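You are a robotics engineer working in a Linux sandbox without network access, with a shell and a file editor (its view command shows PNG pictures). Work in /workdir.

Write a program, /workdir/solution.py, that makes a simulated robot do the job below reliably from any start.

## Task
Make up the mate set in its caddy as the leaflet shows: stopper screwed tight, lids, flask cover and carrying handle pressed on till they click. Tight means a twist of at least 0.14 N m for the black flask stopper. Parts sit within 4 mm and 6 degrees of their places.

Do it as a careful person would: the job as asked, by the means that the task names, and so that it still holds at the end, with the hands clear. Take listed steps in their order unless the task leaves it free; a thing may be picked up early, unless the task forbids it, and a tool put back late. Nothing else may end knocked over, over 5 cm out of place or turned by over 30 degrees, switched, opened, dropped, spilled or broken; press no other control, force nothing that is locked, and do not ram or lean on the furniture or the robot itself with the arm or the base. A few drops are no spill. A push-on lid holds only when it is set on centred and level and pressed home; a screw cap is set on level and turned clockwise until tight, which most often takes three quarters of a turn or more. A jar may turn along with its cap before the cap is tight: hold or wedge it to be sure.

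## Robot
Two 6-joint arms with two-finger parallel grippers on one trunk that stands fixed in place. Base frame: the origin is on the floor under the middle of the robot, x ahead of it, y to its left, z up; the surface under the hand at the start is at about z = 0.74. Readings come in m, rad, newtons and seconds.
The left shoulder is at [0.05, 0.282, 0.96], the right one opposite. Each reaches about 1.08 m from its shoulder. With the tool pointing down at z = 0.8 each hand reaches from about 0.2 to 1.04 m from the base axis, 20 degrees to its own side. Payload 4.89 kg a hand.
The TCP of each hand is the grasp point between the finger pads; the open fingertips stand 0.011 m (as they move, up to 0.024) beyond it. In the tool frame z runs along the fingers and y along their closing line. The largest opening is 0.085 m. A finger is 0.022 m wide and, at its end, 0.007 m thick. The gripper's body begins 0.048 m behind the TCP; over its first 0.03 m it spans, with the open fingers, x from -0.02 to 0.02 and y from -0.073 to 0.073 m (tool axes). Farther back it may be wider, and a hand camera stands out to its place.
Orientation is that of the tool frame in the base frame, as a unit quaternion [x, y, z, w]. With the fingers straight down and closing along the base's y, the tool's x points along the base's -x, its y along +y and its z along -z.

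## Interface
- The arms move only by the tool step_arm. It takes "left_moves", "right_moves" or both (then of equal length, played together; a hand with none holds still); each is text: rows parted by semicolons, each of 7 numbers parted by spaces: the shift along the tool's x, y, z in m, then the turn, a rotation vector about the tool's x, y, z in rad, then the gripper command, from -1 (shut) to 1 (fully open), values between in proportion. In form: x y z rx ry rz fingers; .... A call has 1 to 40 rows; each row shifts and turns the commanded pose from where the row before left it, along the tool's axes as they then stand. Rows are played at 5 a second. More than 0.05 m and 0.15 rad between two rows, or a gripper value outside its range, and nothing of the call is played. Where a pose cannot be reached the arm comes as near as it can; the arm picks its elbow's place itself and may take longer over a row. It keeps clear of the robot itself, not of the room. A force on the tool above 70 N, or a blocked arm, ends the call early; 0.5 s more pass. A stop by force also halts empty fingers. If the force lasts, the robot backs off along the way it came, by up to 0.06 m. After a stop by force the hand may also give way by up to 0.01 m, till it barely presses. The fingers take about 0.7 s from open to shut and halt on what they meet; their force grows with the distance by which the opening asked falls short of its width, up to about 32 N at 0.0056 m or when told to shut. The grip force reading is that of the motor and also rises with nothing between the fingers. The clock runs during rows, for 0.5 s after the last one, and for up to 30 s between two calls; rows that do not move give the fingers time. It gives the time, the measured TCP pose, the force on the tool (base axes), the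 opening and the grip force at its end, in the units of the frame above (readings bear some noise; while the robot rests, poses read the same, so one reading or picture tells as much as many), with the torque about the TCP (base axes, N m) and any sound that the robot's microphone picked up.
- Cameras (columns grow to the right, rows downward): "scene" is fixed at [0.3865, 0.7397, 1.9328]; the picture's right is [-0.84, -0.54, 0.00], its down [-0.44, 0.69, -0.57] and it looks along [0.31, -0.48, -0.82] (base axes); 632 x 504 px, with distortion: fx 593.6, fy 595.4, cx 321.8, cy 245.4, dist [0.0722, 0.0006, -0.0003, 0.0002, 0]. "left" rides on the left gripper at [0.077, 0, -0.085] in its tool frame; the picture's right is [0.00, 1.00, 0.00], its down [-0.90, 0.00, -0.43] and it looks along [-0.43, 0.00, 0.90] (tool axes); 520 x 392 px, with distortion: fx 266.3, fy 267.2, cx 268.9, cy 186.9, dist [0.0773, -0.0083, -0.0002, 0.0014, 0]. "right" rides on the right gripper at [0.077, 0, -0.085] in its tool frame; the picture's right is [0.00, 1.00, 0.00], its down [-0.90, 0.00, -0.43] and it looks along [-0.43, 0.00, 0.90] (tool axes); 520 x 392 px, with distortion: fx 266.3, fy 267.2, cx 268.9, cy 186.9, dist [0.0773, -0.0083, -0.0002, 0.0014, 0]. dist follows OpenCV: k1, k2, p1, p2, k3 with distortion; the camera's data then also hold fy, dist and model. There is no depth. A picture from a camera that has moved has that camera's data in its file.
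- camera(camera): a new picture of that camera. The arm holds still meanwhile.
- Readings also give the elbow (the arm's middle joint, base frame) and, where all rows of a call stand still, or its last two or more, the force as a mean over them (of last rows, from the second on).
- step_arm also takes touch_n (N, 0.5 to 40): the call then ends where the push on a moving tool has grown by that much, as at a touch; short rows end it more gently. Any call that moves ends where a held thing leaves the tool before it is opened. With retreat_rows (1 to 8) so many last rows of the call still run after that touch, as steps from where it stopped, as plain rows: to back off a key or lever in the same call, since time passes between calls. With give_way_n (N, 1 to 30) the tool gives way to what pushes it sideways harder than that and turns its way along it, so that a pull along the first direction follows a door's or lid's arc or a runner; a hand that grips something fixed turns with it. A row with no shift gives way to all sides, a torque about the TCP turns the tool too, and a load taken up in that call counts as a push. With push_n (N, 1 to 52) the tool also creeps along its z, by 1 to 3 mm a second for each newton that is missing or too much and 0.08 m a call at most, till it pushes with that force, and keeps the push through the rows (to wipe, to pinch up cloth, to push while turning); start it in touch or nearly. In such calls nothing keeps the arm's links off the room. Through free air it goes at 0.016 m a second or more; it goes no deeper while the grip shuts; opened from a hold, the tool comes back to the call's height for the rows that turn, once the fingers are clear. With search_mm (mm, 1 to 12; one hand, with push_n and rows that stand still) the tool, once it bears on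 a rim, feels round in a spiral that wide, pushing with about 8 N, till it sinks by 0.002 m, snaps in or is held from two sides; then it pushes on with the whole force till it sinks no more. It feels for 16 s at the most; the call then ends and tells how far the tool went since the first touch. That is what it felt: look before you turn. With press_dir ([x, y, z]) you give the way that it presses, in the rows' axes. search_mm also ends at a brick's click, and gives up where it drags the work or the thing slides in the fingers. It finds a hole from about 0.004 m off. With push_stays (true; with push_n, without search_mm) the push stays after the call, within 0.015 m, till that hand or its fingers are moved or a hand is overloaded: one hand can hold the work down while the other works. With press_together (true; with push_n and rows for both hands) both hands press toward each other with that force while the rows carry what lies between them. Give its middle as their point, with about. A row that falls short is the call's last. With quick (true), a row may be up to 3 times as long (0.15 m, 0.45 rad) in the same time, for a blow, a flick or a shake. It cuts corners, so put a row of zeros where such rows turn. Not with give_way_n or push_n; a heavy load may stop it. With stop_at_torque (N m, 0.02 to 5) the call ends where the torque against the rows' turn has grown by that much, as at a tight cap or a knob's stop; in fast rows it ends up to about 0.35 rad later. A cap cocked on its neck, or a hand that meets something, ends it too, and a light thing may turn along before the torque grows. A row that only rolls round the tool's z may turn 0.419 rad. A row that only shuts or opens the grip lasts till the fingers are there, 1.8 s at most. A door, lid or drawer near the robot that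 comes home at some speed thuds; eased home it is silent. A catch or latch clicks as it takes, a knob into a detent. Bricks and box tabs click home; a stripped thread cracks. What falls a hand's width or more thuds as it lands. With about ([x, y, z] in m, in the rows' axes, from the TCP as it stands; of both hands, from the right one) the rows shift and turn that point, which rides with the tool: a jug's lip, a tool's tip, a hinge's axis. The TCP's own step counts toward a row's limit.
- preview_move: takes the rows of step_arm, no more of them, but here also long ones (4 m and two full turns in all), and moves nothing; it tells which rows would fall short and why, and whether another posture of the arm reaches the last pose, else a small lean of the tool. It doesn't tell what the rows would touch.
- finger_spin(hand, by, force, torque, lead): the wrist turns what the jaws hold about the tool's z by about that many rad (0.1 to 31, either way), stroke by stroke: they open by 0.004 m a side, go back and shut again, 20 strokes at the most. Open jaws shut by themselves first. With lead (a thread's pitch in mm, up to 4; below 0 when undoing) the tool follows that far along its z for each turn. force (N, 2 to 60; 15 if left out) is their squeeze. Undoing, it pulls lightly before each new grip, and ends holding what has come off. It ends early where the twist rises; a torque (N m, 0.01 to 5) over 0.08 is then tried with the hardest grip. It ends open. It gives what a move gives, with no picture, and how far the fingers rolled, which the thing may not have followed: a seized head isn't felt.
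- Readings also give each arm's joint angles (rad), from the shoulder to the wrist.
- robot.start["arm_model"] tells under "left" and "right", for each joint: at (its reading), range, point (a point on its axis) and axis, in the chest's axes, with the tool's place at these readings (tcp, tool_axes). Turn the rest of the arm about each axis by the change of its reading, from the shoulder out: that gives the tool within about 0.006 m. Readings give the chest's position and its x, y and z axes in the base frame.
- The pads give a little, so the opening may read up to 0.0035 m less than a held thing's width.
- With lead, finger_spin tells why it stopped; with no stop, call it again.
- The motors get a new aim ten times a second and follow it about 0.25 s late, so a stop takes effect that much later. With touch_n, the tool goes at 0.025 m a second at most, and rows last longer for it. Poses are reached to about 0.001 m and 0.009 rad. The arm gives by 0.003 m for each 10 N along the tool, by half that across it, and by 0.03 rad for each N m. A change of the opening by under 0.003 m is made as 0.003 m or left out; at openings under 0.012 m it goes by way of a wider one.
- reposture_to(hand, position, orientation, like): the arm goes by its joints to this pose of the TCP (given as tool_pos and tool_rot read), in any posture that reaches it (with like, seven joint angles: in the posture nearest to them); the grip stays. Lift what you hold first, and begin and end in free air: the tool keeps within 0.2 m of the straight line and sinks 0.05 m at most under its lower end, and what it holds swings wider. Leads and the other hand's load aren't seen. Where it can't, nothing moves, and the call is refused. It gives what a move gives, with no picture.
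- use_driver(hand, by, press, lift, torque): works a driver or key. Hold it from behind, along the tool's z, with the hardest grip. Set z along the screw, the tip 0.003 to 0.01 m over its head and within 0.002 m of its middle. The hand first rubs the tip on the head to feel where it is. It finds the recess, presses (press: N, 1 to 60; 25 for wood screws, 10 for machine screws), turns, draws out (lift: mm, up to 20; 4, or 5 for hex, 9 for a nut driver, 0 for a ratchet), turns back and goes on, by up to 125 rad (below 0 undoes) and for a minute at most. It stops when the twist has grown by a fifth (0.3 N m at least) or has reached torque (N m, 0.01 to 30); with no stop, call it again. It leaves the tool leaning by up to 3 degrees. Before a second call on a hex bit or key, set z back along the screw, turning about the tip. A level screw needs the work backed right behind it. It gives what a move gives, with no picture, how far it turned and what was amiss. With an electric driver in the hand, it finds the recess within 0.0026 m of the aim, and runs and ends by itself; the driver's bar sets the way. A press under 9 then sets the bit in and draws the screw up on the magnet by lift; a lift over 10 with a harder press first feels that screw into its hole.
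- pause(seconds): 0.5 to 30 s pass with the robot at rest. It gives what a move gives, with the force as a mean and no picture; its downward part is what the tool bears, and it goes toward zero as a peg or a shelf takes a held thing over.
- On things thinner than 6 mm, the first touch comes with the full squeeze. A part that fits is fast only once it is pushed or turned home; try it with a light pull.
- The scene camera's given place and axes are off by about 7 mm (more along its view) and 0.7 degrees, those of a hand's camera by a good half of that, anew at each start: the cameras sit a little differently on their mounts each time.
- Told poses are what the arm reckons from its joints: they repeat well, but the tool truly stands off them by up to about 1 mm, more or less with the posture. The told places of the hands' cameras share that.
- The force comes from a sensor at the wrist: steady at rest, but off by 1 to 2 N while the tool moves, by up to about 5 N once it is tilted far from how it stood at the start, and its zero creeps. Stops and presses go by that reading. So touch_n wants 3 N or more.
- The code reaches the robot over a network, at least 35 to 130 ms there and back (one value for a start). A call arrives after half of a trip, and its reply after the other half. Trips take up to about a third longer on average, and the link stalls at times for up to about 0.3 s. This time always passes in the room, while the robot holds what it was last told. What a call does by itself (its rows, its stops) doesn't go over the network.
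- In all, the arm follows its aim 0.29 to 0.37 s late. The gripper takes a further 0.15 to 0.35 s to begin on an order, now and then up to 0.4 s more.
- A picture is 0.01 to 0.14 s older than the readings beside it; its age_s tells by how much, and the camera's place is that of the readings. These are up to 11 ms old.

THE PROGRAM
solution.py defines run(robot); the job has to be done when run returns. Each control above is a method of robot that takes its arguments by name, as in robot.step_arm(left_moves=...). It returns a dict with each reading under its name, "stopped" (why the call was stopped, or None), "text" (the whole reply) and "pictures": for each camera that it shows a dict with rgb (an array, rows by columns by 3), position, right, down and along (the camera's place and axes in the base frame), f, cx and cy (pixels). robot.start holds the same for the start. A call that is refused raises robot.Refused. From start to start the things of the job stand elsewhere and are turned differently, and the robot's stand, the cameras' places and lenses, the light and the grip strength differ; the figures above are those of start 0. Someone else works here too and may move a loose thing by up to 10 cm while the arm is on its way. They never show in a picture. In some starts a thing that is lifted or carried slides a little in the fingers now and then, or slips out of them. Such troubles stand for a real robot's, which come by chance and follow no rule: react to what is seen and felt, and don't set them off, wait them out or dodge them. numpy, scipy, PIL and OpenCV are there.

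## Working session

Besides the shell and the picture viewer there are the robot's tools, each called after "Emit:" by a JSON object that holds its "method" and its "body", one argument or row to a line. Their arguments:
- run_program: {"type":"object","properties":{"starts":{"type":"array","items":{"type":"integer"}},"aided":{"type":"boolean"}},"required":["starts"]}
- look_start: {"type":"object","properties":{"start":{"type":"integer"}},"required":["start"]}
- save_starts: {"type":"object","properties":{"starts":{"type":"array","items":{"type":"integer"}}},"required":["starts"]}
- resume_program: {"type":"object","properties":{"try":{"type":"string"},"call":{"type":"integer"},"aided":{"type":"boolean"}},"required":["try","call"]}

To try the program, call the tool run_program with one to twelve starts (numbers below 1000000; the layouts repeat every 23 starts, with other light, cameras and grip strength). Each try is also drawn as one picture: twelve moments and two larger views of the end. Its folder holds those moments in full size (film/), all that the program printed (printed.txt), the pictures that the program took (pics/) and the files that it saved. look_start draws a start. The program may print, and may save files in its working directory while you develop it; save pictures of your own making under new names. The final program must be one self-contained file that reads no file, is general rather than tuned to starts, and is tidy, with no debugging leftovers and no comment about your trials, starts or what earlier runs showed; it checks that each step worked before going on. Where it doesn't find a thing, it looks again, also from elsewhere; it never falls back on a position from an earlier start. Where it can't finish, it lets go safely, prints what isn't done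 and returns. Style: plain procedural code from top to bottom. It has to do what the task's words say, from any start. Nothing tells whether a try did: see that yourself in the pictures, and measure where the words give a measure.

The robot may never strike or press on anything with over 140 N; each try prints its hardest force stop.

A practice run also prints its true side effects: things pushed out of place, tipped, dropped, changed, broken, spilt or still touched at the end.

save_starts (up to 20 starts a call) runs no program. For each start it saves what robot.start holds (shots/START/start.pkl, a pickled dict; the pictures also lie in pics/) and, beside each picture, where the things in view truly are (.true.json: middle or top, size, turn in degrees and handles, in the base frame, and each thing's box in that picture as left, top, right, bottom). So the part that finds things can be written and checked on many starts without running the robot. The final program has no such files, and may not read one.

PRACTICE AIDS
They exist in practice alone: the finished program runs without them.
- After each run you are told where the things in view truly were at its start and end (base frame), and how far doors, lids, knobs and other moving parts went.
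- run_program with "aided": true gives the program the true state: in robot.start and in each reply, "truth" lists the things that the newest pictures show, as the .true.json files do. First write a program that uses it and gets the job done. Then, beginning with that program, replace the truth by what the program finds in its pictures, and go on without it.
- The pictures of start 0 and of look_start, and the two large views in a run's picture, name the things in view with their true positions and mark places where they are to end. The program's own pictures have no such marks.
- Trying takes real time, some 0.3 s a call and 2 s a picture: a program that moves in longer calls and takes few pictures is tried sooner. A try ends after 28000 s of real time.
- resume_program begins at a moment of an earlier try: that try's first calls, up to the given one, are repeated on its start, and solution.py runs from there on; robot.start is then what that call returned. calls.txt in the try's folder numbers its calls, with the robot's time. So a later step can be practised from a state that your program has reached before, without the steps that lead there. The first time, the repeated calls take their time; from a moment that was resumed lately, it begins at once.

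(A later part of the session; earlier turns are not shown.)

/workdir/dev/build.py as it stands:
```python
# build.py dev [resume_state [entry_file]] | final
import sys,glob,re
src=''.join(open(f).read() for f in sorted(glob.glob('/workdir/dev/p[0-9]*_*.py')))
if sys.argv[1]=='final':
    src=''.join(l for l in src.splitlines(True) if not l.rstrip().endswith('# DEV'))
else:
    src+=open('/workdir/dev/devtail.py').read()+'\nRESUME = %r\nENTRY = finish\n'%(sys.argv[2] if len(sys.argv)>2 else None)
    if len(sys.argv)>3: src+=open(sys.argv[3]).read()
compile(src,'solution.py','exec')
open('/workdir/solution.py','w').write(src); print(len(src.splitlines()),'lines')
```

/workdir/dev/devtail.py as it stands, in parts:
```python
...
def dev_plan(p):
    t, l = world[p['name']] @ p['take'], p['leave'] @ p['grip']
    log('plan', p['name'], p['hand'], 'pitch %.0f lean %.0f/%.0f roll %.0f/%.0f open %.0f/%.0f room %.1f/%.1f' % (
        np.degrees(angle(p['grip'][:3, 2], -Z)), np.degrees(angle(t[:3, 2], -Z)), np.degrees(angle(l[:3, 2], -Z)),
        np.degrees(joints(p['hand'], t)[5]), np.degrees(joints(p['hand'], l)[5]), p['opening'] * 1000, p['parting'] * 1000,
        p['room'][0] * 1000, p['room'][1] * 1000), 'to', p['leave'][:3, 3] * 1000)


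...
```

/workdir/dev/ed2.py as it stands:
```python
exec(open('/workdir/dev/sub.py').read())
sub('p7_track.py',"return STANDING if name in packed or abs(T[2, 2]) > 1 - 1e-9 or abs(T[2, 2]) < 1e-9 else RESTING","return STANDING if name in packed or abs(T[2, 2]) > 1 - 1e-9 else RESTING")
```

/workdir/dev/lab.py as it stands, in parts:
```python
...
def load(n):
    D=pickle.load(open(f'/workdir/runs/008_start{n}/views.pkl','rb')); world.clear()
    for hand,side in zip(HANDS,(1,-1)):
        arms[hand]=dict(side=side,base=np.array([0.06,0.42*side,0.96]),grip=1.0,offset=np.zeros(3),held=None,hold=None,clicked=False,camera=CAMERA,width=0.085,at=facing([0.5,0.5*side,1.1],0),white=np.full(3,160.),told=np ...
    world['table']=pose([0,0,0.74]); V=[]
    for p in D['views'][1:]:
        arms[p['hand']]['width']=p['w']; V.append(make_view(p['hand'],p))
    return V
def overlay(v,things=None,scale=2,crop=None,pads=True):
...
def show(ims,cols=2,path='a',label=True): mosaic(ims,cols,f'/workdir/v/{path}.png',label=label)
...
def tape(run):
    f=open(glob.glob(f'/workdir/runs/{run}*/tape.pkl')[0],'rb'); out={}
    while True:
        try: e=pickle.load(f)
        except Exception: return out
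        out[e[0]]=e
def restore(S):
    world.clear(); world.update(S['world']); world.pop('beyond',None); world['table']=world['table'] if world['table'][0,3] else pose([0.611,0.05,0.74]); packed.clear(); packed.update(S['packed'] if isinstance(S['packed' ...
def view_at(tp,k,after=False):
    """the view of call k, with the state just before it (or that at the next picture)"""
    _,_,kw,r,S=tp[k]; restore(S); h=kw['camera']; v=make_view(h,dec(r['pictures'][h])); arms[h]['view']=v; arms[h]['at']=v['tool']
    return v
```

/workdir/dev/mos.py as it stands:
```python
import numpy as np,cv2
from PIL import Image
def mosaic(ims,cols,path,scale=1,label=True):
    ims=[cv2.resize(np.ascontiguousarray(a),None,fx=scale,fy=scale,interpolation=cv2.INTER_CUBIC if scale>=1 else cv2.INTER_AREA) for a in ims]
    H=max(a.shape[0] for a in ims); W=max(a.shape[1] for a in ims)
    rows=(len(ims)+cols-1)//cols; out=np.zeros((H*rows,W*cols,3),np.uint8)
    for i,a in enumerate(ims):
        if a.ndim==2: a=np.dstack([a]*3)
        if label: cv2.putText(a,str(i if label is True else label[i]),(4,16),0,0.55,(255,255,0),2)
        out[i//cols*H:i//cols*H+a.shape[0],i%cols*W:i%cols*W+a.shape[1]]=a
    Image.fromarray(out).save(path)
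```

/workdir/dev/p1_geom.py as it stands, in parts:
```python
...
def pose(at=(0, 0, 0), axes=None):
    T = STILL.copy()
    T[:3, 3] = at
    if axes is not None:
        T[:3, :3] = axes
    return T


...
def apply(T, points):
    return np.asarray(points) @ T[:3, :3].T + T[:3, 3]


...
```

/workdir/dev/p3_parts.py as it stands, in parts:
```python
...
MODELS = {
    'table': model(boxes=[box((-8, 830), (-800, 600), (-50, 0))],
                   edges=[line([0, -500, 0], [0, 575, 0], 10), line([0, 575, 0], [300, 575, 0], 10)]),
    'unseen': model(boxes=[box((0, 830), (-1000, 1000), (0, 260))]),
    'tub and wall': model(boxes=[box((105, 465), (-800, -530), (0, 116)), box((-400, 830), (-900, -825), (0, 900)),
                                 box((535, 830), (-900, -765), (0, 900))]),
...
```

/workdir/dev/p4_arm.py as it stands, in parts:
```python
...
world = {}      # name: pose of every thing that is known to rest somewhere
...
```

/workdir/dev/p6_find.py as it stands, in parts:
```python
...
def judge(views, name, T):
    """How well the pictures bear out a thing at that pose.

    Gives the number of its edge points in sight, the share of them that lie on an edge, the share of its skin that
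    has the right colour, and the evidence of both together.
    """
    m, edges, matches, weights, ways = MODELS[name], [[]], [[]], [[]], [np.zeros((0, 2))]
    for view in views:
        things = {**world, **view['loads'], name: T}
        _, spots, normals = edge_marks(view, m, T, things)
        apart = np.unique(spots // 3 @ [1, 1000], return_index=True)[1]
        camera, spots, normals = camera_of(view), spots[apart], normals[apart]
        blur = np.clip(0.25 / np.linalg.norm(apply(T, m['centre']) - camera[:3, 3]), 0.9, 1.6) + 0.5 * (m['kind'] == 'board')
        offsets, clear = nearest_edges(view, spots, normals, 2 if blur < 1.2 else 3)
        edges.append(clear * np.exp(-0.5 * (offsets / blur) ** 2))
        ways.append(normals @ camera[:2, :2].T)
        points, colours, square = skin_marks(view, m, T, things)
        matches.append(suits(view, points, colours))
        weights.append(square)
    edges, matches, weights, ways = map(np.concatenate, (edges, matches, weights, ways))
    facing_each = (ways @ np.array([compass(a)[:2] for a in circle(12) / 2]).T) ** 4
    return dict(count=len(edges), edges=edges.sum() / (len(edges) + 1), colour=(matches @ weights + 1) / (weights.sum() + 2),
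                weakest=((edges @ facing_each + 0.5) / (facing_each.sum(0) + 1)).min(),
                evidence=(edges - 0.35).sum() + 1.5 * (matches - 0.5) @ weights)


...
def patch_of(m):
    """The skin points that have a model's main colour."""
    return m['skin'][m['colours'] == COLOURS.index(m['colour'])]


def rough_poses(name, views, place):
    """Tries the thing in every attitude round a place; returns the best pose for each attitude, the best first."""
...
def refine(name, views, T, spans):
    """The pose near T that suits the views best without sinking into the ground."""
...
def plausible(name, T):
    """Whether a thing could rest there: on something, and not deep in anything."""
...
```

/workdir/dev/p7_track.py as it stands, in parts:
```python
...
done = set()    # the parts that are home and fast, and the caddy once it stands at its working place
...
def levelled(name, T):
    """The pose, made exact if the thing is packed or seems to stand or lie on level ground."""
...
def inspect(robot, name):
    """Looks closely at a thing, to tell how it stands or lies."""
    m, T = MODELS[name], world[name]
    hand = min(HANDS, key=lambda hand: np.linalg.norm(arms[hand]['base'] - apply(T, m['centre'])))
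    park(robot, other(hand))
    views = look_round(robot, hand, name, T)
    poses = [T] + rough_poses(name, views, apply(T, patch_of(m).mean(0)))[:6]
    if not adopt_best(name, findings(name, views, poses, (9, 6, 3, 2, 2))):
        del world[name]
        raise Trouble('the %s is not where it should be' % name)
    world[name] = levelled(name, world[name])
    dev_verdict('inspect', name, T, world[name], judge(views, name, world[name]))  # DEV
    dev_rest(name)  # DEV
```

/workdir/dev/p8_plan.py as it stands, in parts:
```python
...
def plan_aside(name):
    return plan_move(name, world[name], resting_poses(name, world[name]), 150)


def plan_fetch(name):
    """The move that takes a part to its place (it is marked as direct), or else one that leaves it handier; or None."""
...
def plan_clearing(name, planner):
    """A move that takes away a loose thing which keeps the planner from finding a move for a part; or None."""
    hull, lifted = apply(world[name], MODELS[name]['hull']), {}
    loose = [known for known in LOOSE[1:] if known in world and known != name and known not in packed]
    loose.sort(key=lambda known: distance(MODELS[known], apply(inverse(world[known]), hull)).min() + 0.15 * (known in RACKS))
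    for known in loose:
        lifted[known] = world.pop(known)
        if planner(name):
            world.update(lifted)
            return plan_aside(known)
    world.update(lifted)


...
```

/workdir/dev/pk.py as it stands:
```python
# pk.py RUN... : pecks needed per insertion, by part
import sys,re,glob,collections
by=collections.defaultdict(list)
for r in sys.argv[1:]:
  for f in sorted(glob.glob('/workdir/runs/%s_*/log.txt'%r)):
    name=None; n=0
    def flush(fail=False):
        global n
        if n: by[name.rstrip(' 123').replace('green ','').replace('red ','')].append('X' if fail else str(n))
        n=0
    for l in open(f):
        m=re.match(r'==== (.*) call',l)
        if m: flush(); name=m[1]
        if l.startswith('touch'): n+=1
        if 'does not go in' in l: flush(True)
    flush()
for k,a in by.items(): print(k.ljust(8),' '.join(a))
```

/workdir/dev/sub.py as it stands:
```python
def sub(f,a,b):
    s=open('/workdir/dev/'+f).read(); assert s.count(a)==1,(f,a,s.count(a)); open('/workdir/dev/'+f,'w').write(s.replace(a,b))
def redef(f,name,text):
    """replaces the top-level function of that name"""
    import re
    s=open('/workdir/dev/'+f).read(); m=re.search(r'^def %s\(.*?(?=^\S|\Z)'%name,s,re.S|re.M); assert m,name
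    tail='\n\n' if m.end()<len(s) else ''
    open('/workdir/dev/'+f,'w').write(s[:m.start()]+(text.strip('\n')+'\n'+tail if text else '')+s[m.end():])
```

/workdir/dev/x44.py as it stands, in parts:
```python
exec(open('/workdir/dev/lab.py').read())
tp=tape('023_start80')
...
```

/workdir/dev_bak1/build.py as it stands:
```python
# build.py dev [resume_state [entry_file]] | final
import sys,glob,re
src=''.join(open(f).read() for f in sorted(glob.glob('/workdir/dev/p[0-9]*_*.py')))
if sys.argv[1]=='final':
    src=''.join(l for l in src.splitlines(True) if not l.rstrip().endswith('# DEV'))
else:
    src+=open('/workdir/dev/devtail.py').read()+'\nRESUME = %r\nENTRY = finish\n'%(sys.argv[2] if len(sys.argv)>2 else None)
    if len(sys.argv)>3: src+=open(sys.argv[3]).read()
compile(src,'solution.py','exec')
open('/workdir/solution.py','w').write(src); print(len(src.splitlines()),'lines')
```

```bash
cd /workdir/dev; cat > ed3.py <<'E'
exec(open('/workdir/dev/sub.py').read())
sub('p8_plan.py',"""            world.update(lifted)
            return plan_aside(known)
""","""            world.update(lifted)
            return next(filter(None, map(plan_aside, reversed(lifted))), None)
""")
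E
python ed3.py; cat > x47.py <<'E'
exec(open('/workdir/dev/lab.py').read())
for dx in (4,10,30):
    S=pickle.load(open('/workdir/runs/023_start80/state_130.pkl','rb')); restore(S); done.update(S['extra']['done'])
    world['green tin']=pose([dx/1000,0,0])@levelled('green tin',world['green tin'])
    for i in range(6):
        t0=time.time(); p=plan_fetch('green tin') or plan_clearing('green tin',plan_fetch); print(dx,'%.1fs'%(time.time()-t0),end=' ')
        dev_plan(p) if p else print('none')
        if not p or 'direct' in p: break
        world[p['name']]=p['leave']
E
cat > x48.py <<'E'
exec(open('/workdir/dev/lab.py').read())
tp=tape('023_start79')
V=[view_at(tp,k) for k in (246,248,250)]
tr=tp[250][3]['truth']; th=tr['things'] if isinstance(tr,dict) else tr
print([t for t in th if 'stopper' in t['name']])
name='stopper'; m=MODELS[name]; T=world[name]; print(apply(T,m['centre'])*1000,T[:3,2]*100)
P=[T]+rough_poses(name,V,apply(T,patch_of(m).mean(0)))
ims=[]
for k,U in enumerate(P[:16]):
    W=refine(name,V,U,(9,6,3,2,2)); j=judge(V,name,W); print(k,U[:3,2]*100,'->',apply(W,m['centre'])*1000,W[:3,2]*100,'e%.0f w%.0f c%.0f ev %.0f'%(j['edges']*100,j['weakest']*100,j['colour']*100,j['evidence']),plausible(name,W))
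show([overlay(v,{name:T},scale=5,pads=False,crop='auto') for v in V],3)
E
export OMP_NUM_THREADS=1 OPENBLAS_NUM_THREADS=1; python x47.py > /tmp/o47 & python x48.py; wait; cat /tmp/o47
```

```text
[{'name': 'black flask stopper', 'centre': [0.641, 0.285, 0.76], 'size': [0.04, 0.04, 0.029], 'yaw': -87.0, 'tilt': 90, 'foot_top_z': [0.732, 0.787]}]
[637.3 284.3 761.7] [-15.4  -7.6 -98.5]
0 [-15.4  -7.6 -98.5] -> [639.  284.9 764.3] [-11.8  -6.6 -99.1] e40 w40 c84 ev 40 False
1 [  0.   0. 100.] -> [637.  284.  757.2] [14.2 20.5 96.8] e44 w46 c81 ev 41 True
2 [-10.   30.8  94.6] -> [637.2 283.9 757.1] [15.5 21.  96.5] e44 w45 c84 ev 41 True
3 [-32.4  -0.   94.6] -> [638.6 284.5 756.8] [-11.3   7.8  99.1] e41 w39 c81 ev 32 True
4 [ 26.2 -19.   94.6] -> [637.4 284.4 755.9] [14.4 13.3 98.1] e47 w45 c83 ev 46 True
5 [26.2 19.  94.6] -> [636.9 283.7 757.4] [17.2 22.8 95.8] e44 w46 c80 ev 40 True
6 [-10.  -30.8  94.6] -> [638.  284.4 755.8] [ 1.8  9.2 99.6] e45 w41 c85 ev 44 True
7 [   0.   -0. -100.] -> [638.5 285.1 765.3] [-18.8  15.9 -96.9] e37 w35 c81 ev 30 False
8 [-100.   -0.    0.] -> [640.6 285.  760.8] [-99.9  -5.1  -0.2] e69 w65 c81 ev 87 True
9 [ 0.  86.7 49.8] -> [636.9 281.7 759.1] [12.6 84.6 51.8] e39 w33 c82 ev 27 True
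10 [-86.7  -0.   49.8] -> [639.9 284.5 759.1] [-71.8   2.2  69.6] e41 w37 c75 ev 29 True
11 [  0.  -86.7  49.8] -> [638.8 289.  758.6] [  5.7 -86.4  50.1] e37 w30 c85 ev 18 True
12 [-61.3  61.3  49.8] -> [639.9 282.7 759.4] [-42.4  49.9  75.6] e38 w32 c79 ev 25 True
13 [  0. 100.   0.] -> [638.5 284.3 761.7] [  9.5  98.9 -11.4] e38 w36 c77 ev 18 True
14 [100.   0.   0.] -> [638.5 285.1 761.1] [ 98.7 -15.6   2.2] e31 w30 c65 ev -2 True
15 [   0. -100.    0.] -> [638.6 287.8 761.2] [  2.8 -97.6 -21.7] e36 w34 c79 ev 16 True
4 14.1s plan green lid left pitch 0 lean 1/0 roll 5/6 open 81/81 room 10.8/8.0 to [850. 145. 740.]
4 13.2s plan green lid left pitch 0 lean 0/0 roll 2/6 open 81/81 room 8.0/8.0 to [850. 145. 740.]
4 12.9s plan green lid left pitch 0 lean 0/0 roll 2/6 open 81/81 room 8.0/8.0 to [850. 145. 740.]
4 13.2s plan green lid left pitch 0 lean 0/0 roll 2/6 open 81/81 room 8.0/8.0 to [850. 145. 740.]
4 13.1s plan green lid left pitch 0 lean 0/0 roll 2/6 open 81/81 room 8.0/8.0 to [850. 145. 740.]
4 13.5s plan green lid left pitch 0 lean 0/0 roll 2/6 open 81/81 room 8.0/8.0 to [850. 145. 740.]
10 14.2s plan green lid left pitch 0 lean 1/0 roll 5/6 open 81/81 room 10.8/8.0 to [850. 145. 740.]
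10 13.1s plan green lid left pitch 0 lean 0/0 roll 2/6 open 81/81 room 8.0/8.0 to [850. 145. 740.]
10 13.4s plan green lid left pitch 0 lean 0/0 roll 2/6 open 81/81 room 8.0/8.0 to [850. 145. 740.]
10 13.1s plan green lid left pitch 0 lean 0/0 roll 2/6 open 81/81 room 8.0/8.0 to [850. 145. 740.]
10 12.9s plan green lid left pitch 0 lean 0/0 roll 2/6 open 81/81 room 8.0/8.0 to [850. 145. 740.]
10 12.3s plan green lid left pitch 0 lean 0/0 roll 2/6 open 81/81 room 8.0/8.0 to [850. 145. 740.]
30 12.5s plan green lid left pitch 0 lean 1/0 roll 5/6 open 81/81 room 10.8/8.0 to [850. 145. 740.]
30 12.3s plan green lid left pitch 0 lean 0/0 roll 2/6 open 81/81 room 8.0/8.0 to [850. 145. 740.]
30 12.6s plan green lid left pitch 0 lean 0/0 roll 2/6 open 81/81 room 8.0/8.0 to [850. 145. 740.]
30 13.3s plan green lid left pitch 0 lean 0/0 roll 2/6 open 81/81 room 8.0/8.0 to [850. 145. 740.]
30 12.1s plan green lid left pitch 0 lean 0/0 roll 2/6 open 81/81 room 8.0/8.0 to [850. 145. 740.]
30 12.4s plan green lid left pitch 0 lean 0/0 roll 2/6 open 81/81 room 8.0/8.0 to [850. 145. 740.]
```

View /workdir/v/a.png

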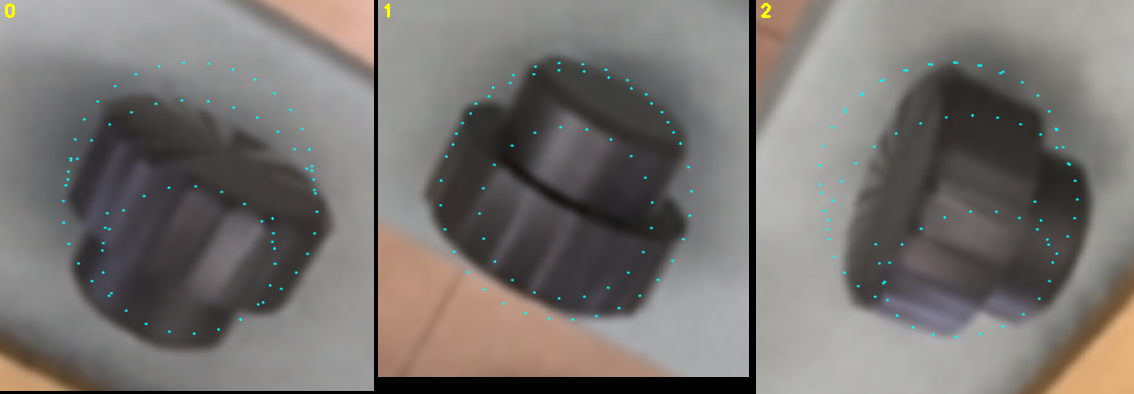

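```bash
cd /workdir/dev; cat > ed4.py <<'E'
exec(open('/workdir/dev/sub.py').read())
sub('p8_plan.py',"return next(filter(None, map(plan_aside, reversed(lifted))), None)","return plan_aside(known)")
sub('p7_track.py',"apply(T, patch_of(m).mean(0)))[:6]","apply(T, patch_of(m).mean(0)))[:18]")
E
python ed4.py; python build.py dev
```

```text
2124 lines
```

Emit:
{"method": "run_program", "body": {
  "starts": [13,60,84,16,63,18,89,49],
  "aided": true
}}

```text
start 13: the program ran to its end; ended at 1373 s after 646 calls; force stops 0; side effects: none; picture: runs/024_start13/film.png
truly, at the start (base frame, m): mate caddy middle [0.818, 0.163, 0.768], turned -10.0 degrees; caddy divider middle [0.83, 0.38, 0.784], turned 0.0 degrees; caddy divider middle [0.875, 0.38, 0.784], turned 0.0 degrees; caddy divider middle [0.92, 0.38, 0.784], turned 0.0 degrees; slim blue flask middle [0.83, 0.499, 0.822], turned 78.0 degrees; small wooden mate middle [0.744, 0.343, 0.791], turned 45.0 degrees; steel mate straw middle [0.93, 0.475, 0.826], turned -90.0 degrees; straw brush middle [0.93, 0.535, 0.813], turned -90.0 degrees; green yerba tin middle [0.91, -0.054, 0.789], turned -133.0 degrees; white pourer middle [0.777, -0.08, 0.764], turned 129.0 degrees; red sugar tin middle [0.952, -0.174, 0.789], turned -139.0 degrees; white pourer middle [0.864, -0.21, 0.764], turned -6.0 degrees; black flask stopper middle [0.73, 0.455, 0.767], turned 180.0 degrees; steel flask cover middle [0.979, 0.415, 0.767], turned -63.0 degrees; green tin lid middle [0.656, -0.098, 0.767], turned 167.0 degrees; red tin lid middle [0.661, -0.212, 0.767], turned 90.0 degrees
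truly, at the end (base frame, m): mate caddy middle [0.693, 0.119, 0.768], turned 90.0 degrees; caddy divider middle [0.683, 0.051, 0.781], turned -90.0 degrees; caddy divider middle [0.683, 0.119, 0.781], turned -90.0 degrees; caddy divider middle [0.683, 0.187, 0.781], turned -90.0 degrees; slim blue flask middle [0.682, 0.017, 0.819], turned 38.0 degrees; small wooden mate middle [0.682, 0.22, 0.788], turned -47.0 degrees; steel mate straw middle [0.732, 0.051, 0.821], turned -80.0 degrees; straw brush middle [0.732, 0.186, 0.808], turned -99.0 degrees; green yerba tin middle [0.682, 0.084, 0.786], turned 97.0 degrees; red sugar tin middle [0.683, 0.155, 0.786], turned 82.0 degrees; steel flask cover middle [0.682, 0.017, 0.894], turned 105.0 degrees; green tin lid middle [0.682, 0.084, 0.831], turned 24.0 degrees; red tin lid middle [0.683, 0.155, 0.831], turned 72.0 degrees; carrying handle middle [0.682, 0.119, 0.864], turned 90.0 degrees
The set is made up.
t 1372 cpu 75 packed 16 troubles 2

start 60: the program ran to its end; ended at 1133 s after 459 calls; force stops 0; side effects: none; picture: runs/024_start60/film.png
truly, at the start (base frame, m): mate caddy middle [0.826, 0.131, 0.768], turned -13.0 degrees; caddy divider middle [0.83, 0.33, 0.784], turned 0.0 degrees; caddy divider middle [0.875, 0.33, 0.784], turned 0.0 degrees; caddy divider middle [0.92, 0.33, 0.784], turned 0.0 degrees; slim blue flask middle [0.87, 0.504, 0.822], turned -79.0 degrees; small wooden mate middle [0.713, 0.33, 0.791], turned -96.0 degrees; steel mate straw middle [0.93, 0.425, 0.826], turned -90.0 degrees; straw brush middle [0.93, 0.485, 0.813], turned -90.0 degrees; green yerba tin middle [0.944, -0.077, 0.784], turned 123.0 degrees; white pourer middle [0.817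, -0.127, 0.764], turned -6.0 degrees; red sugar tin middle [0.999, -0.197, 0.785], turned -141.0 degrees; white pourer middle [0.813, -0.236, 0.764], turned -92.0 degrees; black flask stopper middle [0.644, 0.461, 0.76], turned -90.0 degrees; steel flask cover middle [0.785, 0.495, 0.771], turned -165.0 degrees; green tin lid middle [0.668, -0.098, 0.766], turned 178.0 degrees; red tin lid middle [0.728, -0.232, 0.769], turned 178.0 degrees
truly, at the end (base frame, m): mate caddy middle [0.712, 0.086, 0.768], turned -73.0 degrees; caddy divider middle [0.702, 0.154, 0.781], turned -73.0 degrees; caddy divider middle [0.722, 0.089, 0.781], turned -72.0 degrees; caddy divider middle [0.742, 0.024, 0.781], turned -73.0 degrees; slim blue flask middle [0.691, 0.187, 0.819], turned -107.0 degrees; small wooden mate middle [0.751, -0.008, 0.788], turned -167.0 degrees; steel mate straw middle [0.93, 0.425, 0.826], turned -90.0 degrees; straw brush middle [0.93, 0.485, 0.814], turned -90.0 degrees; green yerba tin middle [0.711, 0.122, 0.786], turned -87.0 degrees; white pourer middle [0.817, -0.127, 0.764], turned -6.0 degrees; red sugar tin middle [0.732, 0.056, 0.786], turned -62.0 degrees; white pourer middle [0.813, -0.236, 0.764], turned -92.0 degrees; black flask stopper middle [0.644, 0.461, 0.76], turned -90.0 degrees; steel flask cover middle [0.785, 0.495, 0.771], turned -165.0 degrees; green tin lid middle [0.668, -0.098, 0.766], turned 178.0 degrees; red tin lid middle [0.728, -0.232, 0.769], turned 178.0 degrees
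Stopped: the left hand did not arrive: None.
Not done: stopper, pourer 1, pourer 2, red lid, green lid, cover, straw, brush, handle.
t 1133 cpu 60 packed 7 troubles 7

start 84: the program ran to its end; ended at 1496 s after 679 calls; force stops 0; side effects: none; picture: runs/024_start84/film.png
truly, at the start (base frame, m): mate caddy middle [0.857, -0.086, 0.768], turned 6.0 degrees; caddy divider middle [0.815, 0.185, 0.784], turned 2.0 degrees; caddy divider middle [0.86, 0.186, 0.784], turned 2.0 degrees; caddy divider middle [0.905, 0.188, 0.784], turned 2.0 degrees; slim blue flask middle [0.802, 0.324, 0.822], turned -8.0 degrees; small wooden mate middle [0.72, 0.165, 0.791], turned 56.0 degrees; steel mate straw middle [0.911, 0.283, 0.826], turned -88.0 degrees; straw brush middle [0.909, 0.343, 0.813], turned -88.0 degrees; green yerba tin middle [1.01, -0.313, 0.784], turned -131.0 degrees; white pourer middle [0.874, -0.253, 0.764], turned 140.0 degrees; red sugar tin middle [0.956, -0.413, 0.789], turned 178.0 degrees; white pourer middle [0.846, -0.38, 0.764], turned 140.0 degrees; black flask stopper middle [0.731, 0.294, 0.765], turned 28.0 degrees; steel flask cover middle [0.693, 0.391, 0.768], turned -19.0 degrees; green tin lid middle [0.745, -0.232, 0.765], turned -137.0 degrees; red tin lid middle [0.7, -0.359, 0.769], turned 21.0 degrees
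truly, at the end (base frame, m): mate caddy middle [0.722, -0.044, 0.768], turned 73.0 degrees; caddy divider middle [0.693, -0.105, 0.781], turned -107.0 degrees; caddy divider middle [0.712, -0.04, 0.781], turned -107.0 degrees; caddy divider middle [0.732, 0.024, 0.781], turned -107.0 degrees; slim blue flask middle [0.682, -0.137, 0.819], turned -45.0 degrees; small wooden mate middle [0.742, 0.057, 0.788], turned -31.0 degrees; steel mate straw middle [0.74, -0.121, 0.821], turned -77.0 degrees; straw brush middle [0.781, 0.01, 0.808], turned -93.0 degrees; green yerba tin middle [0.704, -0.072, 0.786], turned 139.0 degrees; red sugar tin middle [0.724, -0.008, 0.786], turned -50.0 degrees; steel flask cover middle [0.682, -0.137, 0.894], turned -131.0 degrees; green tin lid middle [0.704, -0.072, 0.831], turned 56.0 degrees; red tin lid middle [0.724, -0.008, 0.831], turned 59.0 degrees; carrying handle middle [0.699, -0.11, 0.747], turned 19.0 degrees
Stopped: there is no way to grip the handle.
Not done: handle.
t 1496 cpu 94 packed 15 troubles 7

start 16: the program ran to its end; ended at 1165 s after 535 calls; force stops 0; side effects: none; picture: runs/024_start16/film.png
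truly, at the start (base frame, m): mate caddy middle [0.822, -0.066, 0.768], turned -4.0 degrees; caddy divider middle [0.83, 0.18, 0.784], turned 0.0 degrees; caddy divider middle [0.875, 0.18, 0.784], turned 0.0 degrees; caddy divider middle [0.92, 0.18, 0.784], turned 0.0 degrees; slim blue flask middle [0.854, 0.27, 0.822], turned 21.0 degrees; small wooden mate middle [0.735, 0.137, 0.791], turned -104.0 degrees; steel mate straw middle [0.93, 0.275, 0.826], turned -90.0 degrees; straw brush middle [0.93, 0.335, 0.813], turned -90.0 degrees; green yerba tin middle [0.892, -0.348, 0.789], turned 87.0 degrees; white pourer middle [0.852, -0.252, 0.764], turned -161.0 degrees; red sugar tin middle [1.01, -0.27, 0.784], turned -169.0 degrees; white pourer middle [0.825, -0.39, 0.764], turned -90.0 degrees; black flask stopper middle [0.761, 0.321, 0.765], turned -15.0 degrees; steel flask cover middle [0.671, 0.347, 0.769], turned -45.0 degrees; green tin lid middle [0.729, -0.314, 0.769], turned -78.0 degrees; red tin lid middle [0.74, -0.39, 0.769], turned 180.0 degrees
truly, at the end (base frame, m): mate caddy middle [0.733, -0.073, 0.768], turned 73.0 degrees; caddy divider middle [0.703, -0.135, 0.781], turned -107.0 degrees; caddy divider middle [0.723, -0.071, 0.781], turned -107.0 degrees; caddy divider middle [0.743, -0.005, 0.781], turned -107.0 degrees; slim blue flask middle [0.693, -0.167, 0.819], turned -16.0 degrees; small wooden mate middle [0.752, 0.027, 0.788], turned -180.0 degrees; steel mate straw middle [0.751, -0.15, 0.821], turned -29.0 degrees; straw brush middle [0.791, -0.02, 0.808], turned -100.0 degrees; green yerba tin middle [0.714, -0.103, 0.786], turned 167.0 degrees; red sugar tin middle [0.733, -0.038, 0.786], turned -97.0 degrees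; steel flask cover middle [0.693, -0.167, 0.894], turned -56.0 degrees; green tin lid middle [0.714, -0.103, 0.831], turned 34.0 degrees; red tin lid middle [0.733, -0.038, 0.831], turned -93.0 degrees; carrying handle middle [0.722, -0.07, 0.864], turned 73.0 degrees
The set is made up.
t 1165 cpu 69 packed 16 troubles 1

start 63: the program ran to its end; ended at 854 s after 315 calls; force stops 0; side effects: none; picture: runs/024_start63/film.png
truly, at the start (base frame, m): mate caddy middle [0.795, 0.007, 0.768], turned 9.0 degrees; caddy divider middle [0.83, 0.226, 0.784], turned 0.0 degrees; caddy divider middle [0.875, 0.226, 0.784], turned 0.0 degrees; caddy divider middle [0.92, 0.226, 0.784], turned 0.0 degrees; slim blue flask middle [0.846, 0.409, 0.822], turned -168.0 degrees; small wooden mate middle [0.745, 0.185, 0.791], turned -77.0 degrees; steel mate straw middle [0.93, 0.321, 0.826], turned -90.0 degrees; straw brush middle [0.93, 0.381, 0.813], turned -90.0 degrees; green yerba tin middle [0.891, -0.208, 0.789], turned -122.0 degrees; white pourer middle [1.01, -0.198, 0.758], turned 75.0 degrees; red sugar tin middle [1.021, -0.33, 0.783], turned -17.0 degrees; white pourer middle [0.825, -0.34, 0.764], turned -90.0 degrees; black flask stopper middle [0.794, 0.313, 0.765], turned 5.0 degrees; steel flask cover middle [0.675, 0.443, 0.766], turned -18.0 degrees; green tin lid middle [0.703, -0.233, 0.769], turned -84.0 degrees; red tin lid middle [0.657, -0.338, 0.766], turned -101.0 degrees
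truly, at the end (base frame, m): mate caddy middle [0.731, -0.017, 0.768], turned -98.0 degrees; caddy divider middle [0.751, 0.049, 0.781], turned -98.0 degrees; caddy divider middle [0.742, -0.018, 0.781], turned -98.0 degrees; caddy divider middle [0.882, -0.005, 0.743], turned -53.0 degrees; slim blue flask middle [0.846, 0.409, 0.822], turned -168.0 degrees; small wooden mate middle [0.745, 0.185, 0.791], turned -77.0 degrees; steel mate straw middle [0.93, 0.321, 0.826], turned -90.0 degrees; straw brush middle [0.93, 0.381, 0.813], turned -90.0 degrees; green yerba tin middle [0.891, -0.208, 0.789], turned -122.0 degrees; white pourer middle [1.01, -0.198, 0.758], turned 75.0 degrees; red sugar tin middle [1.021, -0.33, 0.783], turned -17.0 degrees; white pourer middle [0.825, -0.34, 0.764], turned -90.0 degrees; black flask stopper middle [0.794, 0.313, 0.765], turned 5.0 degrees; steel flask cover middle [0.675, 0.443, 0.766], turned -18.0 degrees; green tin lid middle [0.703, -0.233, 0.769], turned -84.0 degrees; red tin lid middle [0.657, -0.338, 0.766], turned -101.0 degrees
Stopped: there is no way to grip the divider 3.
Not done: divider 3, green tin, red tin, mate, flask, stopper, pourer 1, pourer 2, red lid, green lid, cover, straw, brush, handle.
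t 854 cpu 146 packed 2 troubles 7

start 18: the program ran to its end; ended at 1885 s after 802 calls; force stops 0; side effects: none; picture: runs/024_start18/film.png
truly, at the start (base frame, m): mate caddy middle [0.822, 0.06, 0.768], turned 161.0 degrees; caddy divider middle [0.821, 0.287, 0.784], turned -3.0 degrees; caddy divider middle [0.866, 0.284, 0.784], turned -3.0 degrees; caddy divider middle [0.911, 0.282, 0.784], turned -3.0 degrees; slim blue flask middle [0.793, 0.373, 0.822], turned 82.0 degrees; small wooden mate middle [0.736, 0.289, 0.791], turned -93.0 degrees; steel mate straw middle [0.926, 0.376, 0.826], turned -93.0 degrees; straw brush middle [0.93, 0.436, 0.813], turned -93.0 degrees; green yerba tin middle [0.853, -0.162, 0.789], turned 156.0 degrees; white pourer middle [1.005, -0.122, 0.753], turned 12.0 degrees; red sugar tin middle [1.018, -0.274, 0.783], turned -64.0 degrees; white pourer middle [0.82, -0.313, 0.764], turned 52.0 degrees; black flask stopper middle [0.877, 0.365, 0.765], turned -65.0 degrees; steel flask cover middle [0.756, 0.472, 0.771], turned 70.0 degrees; green tin lid middle [0.663, -0.181, 0.768], turned 92.0 degrees; red tin lid middle [0.675, -0.311, 0.769], turned 96.0 degrees
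truly, at the end (base frame, m): mate caddy middle [0.753, 0.029, 0.768], turned 90.0 degrees; caddy divider middle [0.742, -0.039, 0.781], turned -91.0 degrees; caddy divider middle [0.743, 0.029, 0.781], turned -90.0 degrees; caddy divider middle [0.744, 0.097, 0.781], turned -91.0 degrees; slim blue flask middle [0.742, -0.074, 0.819], turned 54.0 degrees; small wooden mate middle [0.743, 0.131, 0.788], turned -175.0 degrees; straw brush middle [0.794, 0.097, 0.808], turned -98.0 degrees; green yerba tin middle [0.742, -0.005, 0.786], turned -118.0 degrees; red sugar tin middle [0.743, 0.063, 0.786], turned 106.0 degrees; steel flask cover middle [0.742, -0.074, 0.894], turned 37.0 degrees; green tin lid middle [0.742, -0.005, 0.831], turned 58.0 degrees; red tin lid middle [0.743, 0.063, 0.831], turned 104.0 degrees; carrying handle middle [0.743, 0.029, 0.864], turned -90.0 degrees
The set is made up.
t 1885 cpu 131 packed 16 troubles 4

start 89: the program ran to its end; ended at 1332 s after 602 calls; force stops 0; side effects: none; picture: runs/024_start89/film.png
truly, at the start (base frame, m): mate caddy middle [0.809, 0.123, 0.768], turned -157.0 degrees; caddy divider middle [0.83, 0.33, 0.784], turned 0.0 degrees; caddy divider middle [0.875, 0.33, 0.784], turned 0.0 degrees; caddy divider middle [0.92, 0.33, 0.784], turned 0.0 degrees; slim blue flask middle [1.067, 0.362, 0.767], turned 93.0 degrees; small wooden mate middle [0.745, 0.327, 0.791], turned -90.0 degrees; steel mate straw middle [0.93, 0.425, 0.826], turned -90.0 degrees; straw brush middle [0.93, 0.485, 0.814], turned -90.0 degrees; green yerba tin middle [0.91, -0.145, 0.789], turned -90.0 degrees; white pourer middle [0.913, -0.24, 0.764], turned 113.0 degrees; red sugar tin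 middle [1.011, -0.161, 0.784], turned -56.0 degrees; white pourer middle [0.815, -0.258, 0.764], turned 101.0 degrees; black flask stopper middle [0.99, 0.52, 0.754], turned -82.0 degrees; steel flask cover middle [0.722, 0.505, 0.771], turned -128.0 degrees; green tin lid middle [0.659, -0.099, 0.764], turned 64.0 degrees; red tin lid middle [0.726, -0.198, 0.769], turned 134.0 degrees
truly, at the end (base frame, m): mate caddy middle [0.72, 0.077, 0.768], turned -73.0 degrees; caddy divider middle [0.711, 0.145, 0.781], turned -73.0 degrees; caddy divider middle [0.731, 0.08, 0.781], turned -73.0 degrees; caddy divider middle [0.75, 0.015, 0.781], turned -73.0 degrees; slim blue flask middle [0.697, 0.177, 0.819], turned 165.0 degrees; small wooden mate middle [0.761, -0.018, 0.788], turned -162.0 degrees; steel mate straw middle [0.662, 0.13, 0.821], turned -58.0 degrees; straw brush middle [0.703, 0.0, 0.808], turned 22.0 degrees; green yerba tin middle [0.72, 0.111, 0.786], turned 2.0 degrees; red sugar tin middle [0.741, 0.046, 0.786], turned -4.0 degrees; steel flask cover middle [0.697, 0.177, 0.894], turned -152.0 degrees; green tin lid middle [0.72, 0.111, 0.831], turned 46.0 degrees; red tin lid middle [0.741, 0.046, 0.831], turned 137.0 degrees; carrying handle middle [0.73, 0.08, 0.864], turned 107.0 degrees
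The set is made up.
t 1332 cpu 79 packed 16 troubles 1

start 49: the program ran to its end; ended at 1081 s after 501 calls; force stops 0; side effects: none; picture: runs/024_start49/film.png
truly, at the start (base frame, m): mate caddy middle [0.849, 0.025, 0.768], turned 178.0 degrees; caddy divider middle [0.826, 0.176, 0.784], turned 8.0 degrees; caddy divider middle [0.871, 0.182, 0.784], turned 8.0 degrees; caddy divider middle [0.916, 0.188, 0.784], turned 8.0 degrees; slim blue flask middle [0.827, 0.341, 0.822], turned -168.0 degrees; small wooden mate middle [0.743, 0.162, 0.791], turned -82.0 degrees; steel mate straw middle [0.912, 0.284, 0.826], turned -82.0 degrees; straw brush middle [0.904, 0.343, 0.813], turned -82.0 degrees; green yerba tin middle [0.871, -0.302, 0.789], turned 83.0 degrees; white pourer middle [0.996, -0.185, 0.753], turned 137.0 degrees; red sugar tin middle [0.91, -0.39, 0.789], turned -90.0 degrees; white pourer middle [1.005, -0.36, 0.76], turned 145.0 degrees; black flask stopper middle [0.746, 0.265, 0.765], turned 87.0 degrees; steel flask cover middle [0.725, 0.374, 0.769], turned 97.0 degrees; green tin lid middle [0.672, -0.236, 0.764], turned -173.0 degrees; red tin lid middle [0.653, -0.393, 0.765], turned -110.0 degrees
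truly, at the end (base frame, m): mate caddy middle [0.753, -0.053, 0.768], turned 73.0 degrees; caddy divider middle [0.723, -0.114, 0.781], turned -107.0 degrees; caddy divider middle [0.743, -0.049, 0.781], turned -107.0 degrees; caddy divider middle [0.763, 0.015, 0.781], turned -107.0 degrees; slim blue flask middle [0.712, -0.148, 0.819], turned 151.0 degrees; small wooden mate middle [0.772, 0.048, 0.788], turned -167.0 degrees; steel mate straw middle [0.771, -0.129, 0.821], turned 11.0 degrees; straw brush middle [0.81, 0.001, 0.808], turned -91.0 degrees; green yerba tin middle [0.735, -0.081, 0.786], turned 154.0 degrees; red sugar tin middle [0.753, -0.017, 0.786], turned 31.0 degrees; steel flask cover middle [0.712, -0.148, 0.894], turned -15.0 degrees; green tin lid middle [0.735, -0.081, 0.831], turned -58.0 degrees; red tin lid middle [0.753, -0.017, 0.831], turned -57.0 degrees; carrying handle middle [0.743, -0.049, 0.864], turned 73.0 degrees
The set is made up.
t 1081 cpu 56 packed 16 troubles 0
```

```bash
cd /workdir/dev; cat tr.sh; sh tr.sh 024 | cut -c1-200; python pk.py 024
```

```text
# tr.sh run : troubles of every start
for d in /workdir/runs/$1_start*; do echo "--- $(basename $d)"; grep -n "====\|TROUBLE\|Error" $d/log.txt | awk '/====/{h=$0; next} {if(h!=p){split(h,a,"==== "); print "  [" a[2] "]"; p=h}; print "     " $0}' | cut -c1-150 | head -${2:-14}; done
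--- 024_start13
  [pourer 1 call 269 t 601]
     318:TROUBLE the fingers did not get hold of the pourer 1
  [green lid call 394 t 876]
     533:TROUBLE the green lid does not go in
--- 024_start16
  [caddy call 28 t 73]
     39:TROUBLE the caddy is not where it should be
--- 024_start18
  [red tin call 134 t 308]
     187:TROUBLE the red tin does not sit in the fingers as it was taken
  [pourer 1 call 397 t 938]
     460:TROUBLE the fingers did not get hold of the pourer 1
  [pourer 1 call 434 t 1034]
     558:TROUBLE the pourer 1 does not sit in the fingers as it was taken
  [handle call 691 t 1582]
     864:TROUBLE the handle slipped out of the fingers
--- 024_start49
--- 024_start60
  [stopper call 211 t 462]
     274:TROUBLE the left hand did not arrive: None
  [stopper call 248 t 563]
     336:TROUBLE the left hand did not arrive: None
  [stopper call 288 t 661]
     399:TROUBLE the left hand did not arrive: None
  [stopper call 329 t 765]
     462:TROUBLE the left hand did not arrive: None
  [stopper call 368 t 879]
     524:TROUBLE the left hand did not arrive: None
  [stopper call 406 t 986]
     586:TROUBLE the left hand did not arrive: None
  [stopper call 447 t 1091]
     649:TROUBLE the left hand did not arrive: None
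--- 024_start63
  [divider 3 call 88 t 213]
     128:TROUBLE the divider 3 slipped out of the fingers
  [divider 3 call 126 t 304]
     187:TROUBLE there is no way to grip the divider 3
  [divider 3 call 163 t 404]
     248:TROUBLE there is no way to grip the divider 3
  [divider 3 call 200 t 503]
     309:TROUBLE there is no way to grip the divider 3
  [divider 3 call 235 t 609]
     369:TROUBLE there is no way to grip the divider 3
  [divider 3 call 270 t 718]
     429:TROUBLE there is no way to grip the divider 3
  [divider 3 call 307 t 815]
     490:TROUBLE there is no way to grip the divider 3
--- 024_start84
  [handle call 450 t 915]
     574:TROUBLE the handle slipped out of the fingers
  [handle call 490 t 1012]
     634:TROUBLE there is no way to grip the handle
  [handle call 527 t 1102]
     695:TROUBLE there is no way to grip the handle
  [handle call 564 t 1187]
     756:TROUBLE there is no way to grip the handle
  [handle call 599 t 1281]
     816:TROUBLE there is no way to grip the handle
  [handle call 634 t 1381]
     876:TROUBLE there is no way to grip the handle
  [handle call 671 t 1471]
     937:TROUBLE there is no way to grip the handle
--- 024_start89
  [brush call 473 t 995]
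     584:TROUBLE the brush slipped out of the fingers
divider  1 1 1 3 4 1 1 1 1 1 1 1 1 1 1 1 2 3 1 1 1 1 4
tin      1 1 1 1 1 1 1 1 1 1 1 1 1 1
mate     1 1 1 1 1 1 1
flask    1 1 1 1 1 1 1
stopper  1 1 1 1 1 1
pourer   4 1 1 1 1 1 1 1 1 1 1 2
lid      1 X 8 1 1 1 1 1 1 5 1 1 1
cover    1 1 1 1 4 1
straw    1 1 1 1 1 1
brush    1 1 1 1 1 1
handle   1 1 1 1 1
```

```bash
cd /workdir/dev; sed -n 255,275p ../runs/024_start60/log.txt | cut -c1-330; echo; sed -n 118,129p ../runs/024_start63/log.txt | cut -c1-260; grep "divider 3" ../runs/024_start63/log.txt | tail -6; echo; sed -n 560,575p ../runs/024_start84/log.txt | cut -c1-260; grep " handle" ../runs/024_start84/log.txt | tail -6; tail -42 ../runs/024_start18/log.txt | grep -i straw
```

```text
  load0 flask [ 0.3  0.  -0.5] [-0.   0.3 -0. ] n152 e76 w74 c80
     held est-true [-0.6  1.1  0.9] T0/1
     host caddy est-true [0.4 1.4 0.2] T0/0
#207 t457 step l {'touch_n': 5} F [-0.1 -0.5  1.3] M [ 8. -3.  1.] w56.0 stop 26: touch
touch (0, 0) 0.7 [-0.9 -1.1  0.7 -2.7  1.  -0.7]
#208 t459 step l {'push_n': 6} F [-0.6 -0.4  3.3] M [ 8. -6.  2.] w56.0 
pressed 6 0.7
#211 pic left
  near caddy [-0.2 -0.   0.1] [ 0.  0. -0.] n335 e74 w72 c88
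  near flask [-0.9 -0.3  0.2] [-0.  0.  0.] n138 e75 w71 c70
  TRUTH slim blue flask [-102.7   -1.1   79. ] T 0 ftz [0.748, 0.89] est-true [-0.1  0.5  0.4]
==== stopper call 211 t 462
#214 pic left
#216 pic left
#219 pic left
  inspect stopper [ 5.2 -0.4  1.3] [-85.  -53.1 138.7] n201 e59 w57 c88
     rest stopper [644.  462.4 759.9] est-true [-0.   1.4 -0.1] T90/90
plan stopper left pitch 25 lean 65/25 roll -14/-3 open 64/64 room 7.4/4.4 to [690.9 187.5 882.9]
#221 t492 step l {} F [-1.9  0.1  2.6] M [18. 18.  3.] w64.1 left hand out of reach, approached as far as the arm can: row 25 (row 25: the arm would meet the robot's body; short by 0.016 m and 0.0 rad)
TROUBLE the left hand did not arrive: None
#225 pic left

  near divider 3 [ 1.3 -0.9 -0.1] [ 0.  -0.  -0.2] n68 e80 w75 c89
#93 t224 step l {'touch_n': 6} F [-0.1 -0.8  0. ] M [12. -2.  0.] w85.0 
#94 pic left
  near divider 3 [ 0.3 -0.2  0.1] [ 0.  -0.  -0.1] n145 e76 w68 c92
width 68.6 68.6
grip off [ 0.7 -0.1  0.5 -2.9 -1.6  2.9]
#97 pic left
  load0 divider 3 [-0.2  0.1  0.2] [-0.1 -0.2 -0. ] n75 e81 w75 c90
     held est-true [ 1.2 -0.   2.1] T0/0
#98 t232 step l {} F [-0.4 -0.4  0.1] M [ 5. -5. -1.] w31.6 heard: thud | stop 15: the held thing left the tool
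TROUBLE the divider 3 slipped out of the fingers
#103 pic left
  near divider 3 [-1.  -0.7  0.3] [ 0.7 -2.1  0.1] n236 e73 w71 c92
  divider 3 [880.5  -3.9 743.3] y18 T89 n236 e73 w71 c92
==== divider 3 call 307 t 815
  inspect divider 3 [1.  0.3 0. ] [-0.  -0.  -0.4] n273 e56 w54 c83
     rest divider 3 [881.5  -3.6 743. ] est-true [-0.5  1.4  0. ] T90/90
TROUBLE there is no way to grip the divider 3

  near brush [ 1.5 -0.2 -0. ] [0. 0. 0.] n40 e64 w33 c63
  TRUTH straw brush [ 68.9 -51.1  68. ] T 0 ftz [0.746, 0.871] est-true [ 0.8 -0.3  0.2]
==== handle call 450 t 915
plan handle right pitch 0 lean 0/0 roll -14/-53 open 44/44 room 12.1/12.1 to [712.6 -40.5 758. ]
#454 pic right
  near handle [ 0.  -0.3  0.1] [-0.3 -0.4  0.1] n125 e78 w62 c78
#456 t931 step r {'touch_n': 6} F [0.6 0.  0. ] M [-2.  9.  3.] w43.5 
#457 pic right
  near handle [ 0.3 -0.1  0.3] [ 0.  -0.2  0. ] n221 e78 w63 c80
width 19.5 19.8
grip off [-0.2 -0.2  0.1 -1.   2.2  4.4]
#460 pic right
  load0 handle [ 0. -0. -0.] [ 0.   0.  -0.1] n68 e68 w54 c74
#461 t937 step r {} F [ 1.  -0.6 -0.2] M [10. 13.  0.] w0.0 heard: thud | stop 11: the held thing left the tool
TROUBLE the handle slipped out of the fingers
#462 t938 step l {} F [0.6 0.  0.2] M [4. 7. 1.] w35.5 heard: thud
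  near handle [-0.5 -0.5 -0.1] [-0.5 -0.7  0.1] n849 e57 w52 c81
  handle [ 699.8 -111.2  749.8] y19 T89 n849 e57 w52 c81
==== handle call 671 t 1471
  inspect handle [ 0.6  0.4 -0. ] [-0.  -0.  -0.1] n883 e48 w48 c79
     rest handle [ 700.4 -110.9  749.9] 
TROUBLE there is no way to grip the handle
  packed straw [0. 0. 0.] [0. 0. 0.] n92 e69 w58 c60
  straw [791.4 -38.8 821.2] y90 T0 n92 e69 w58 c60
```

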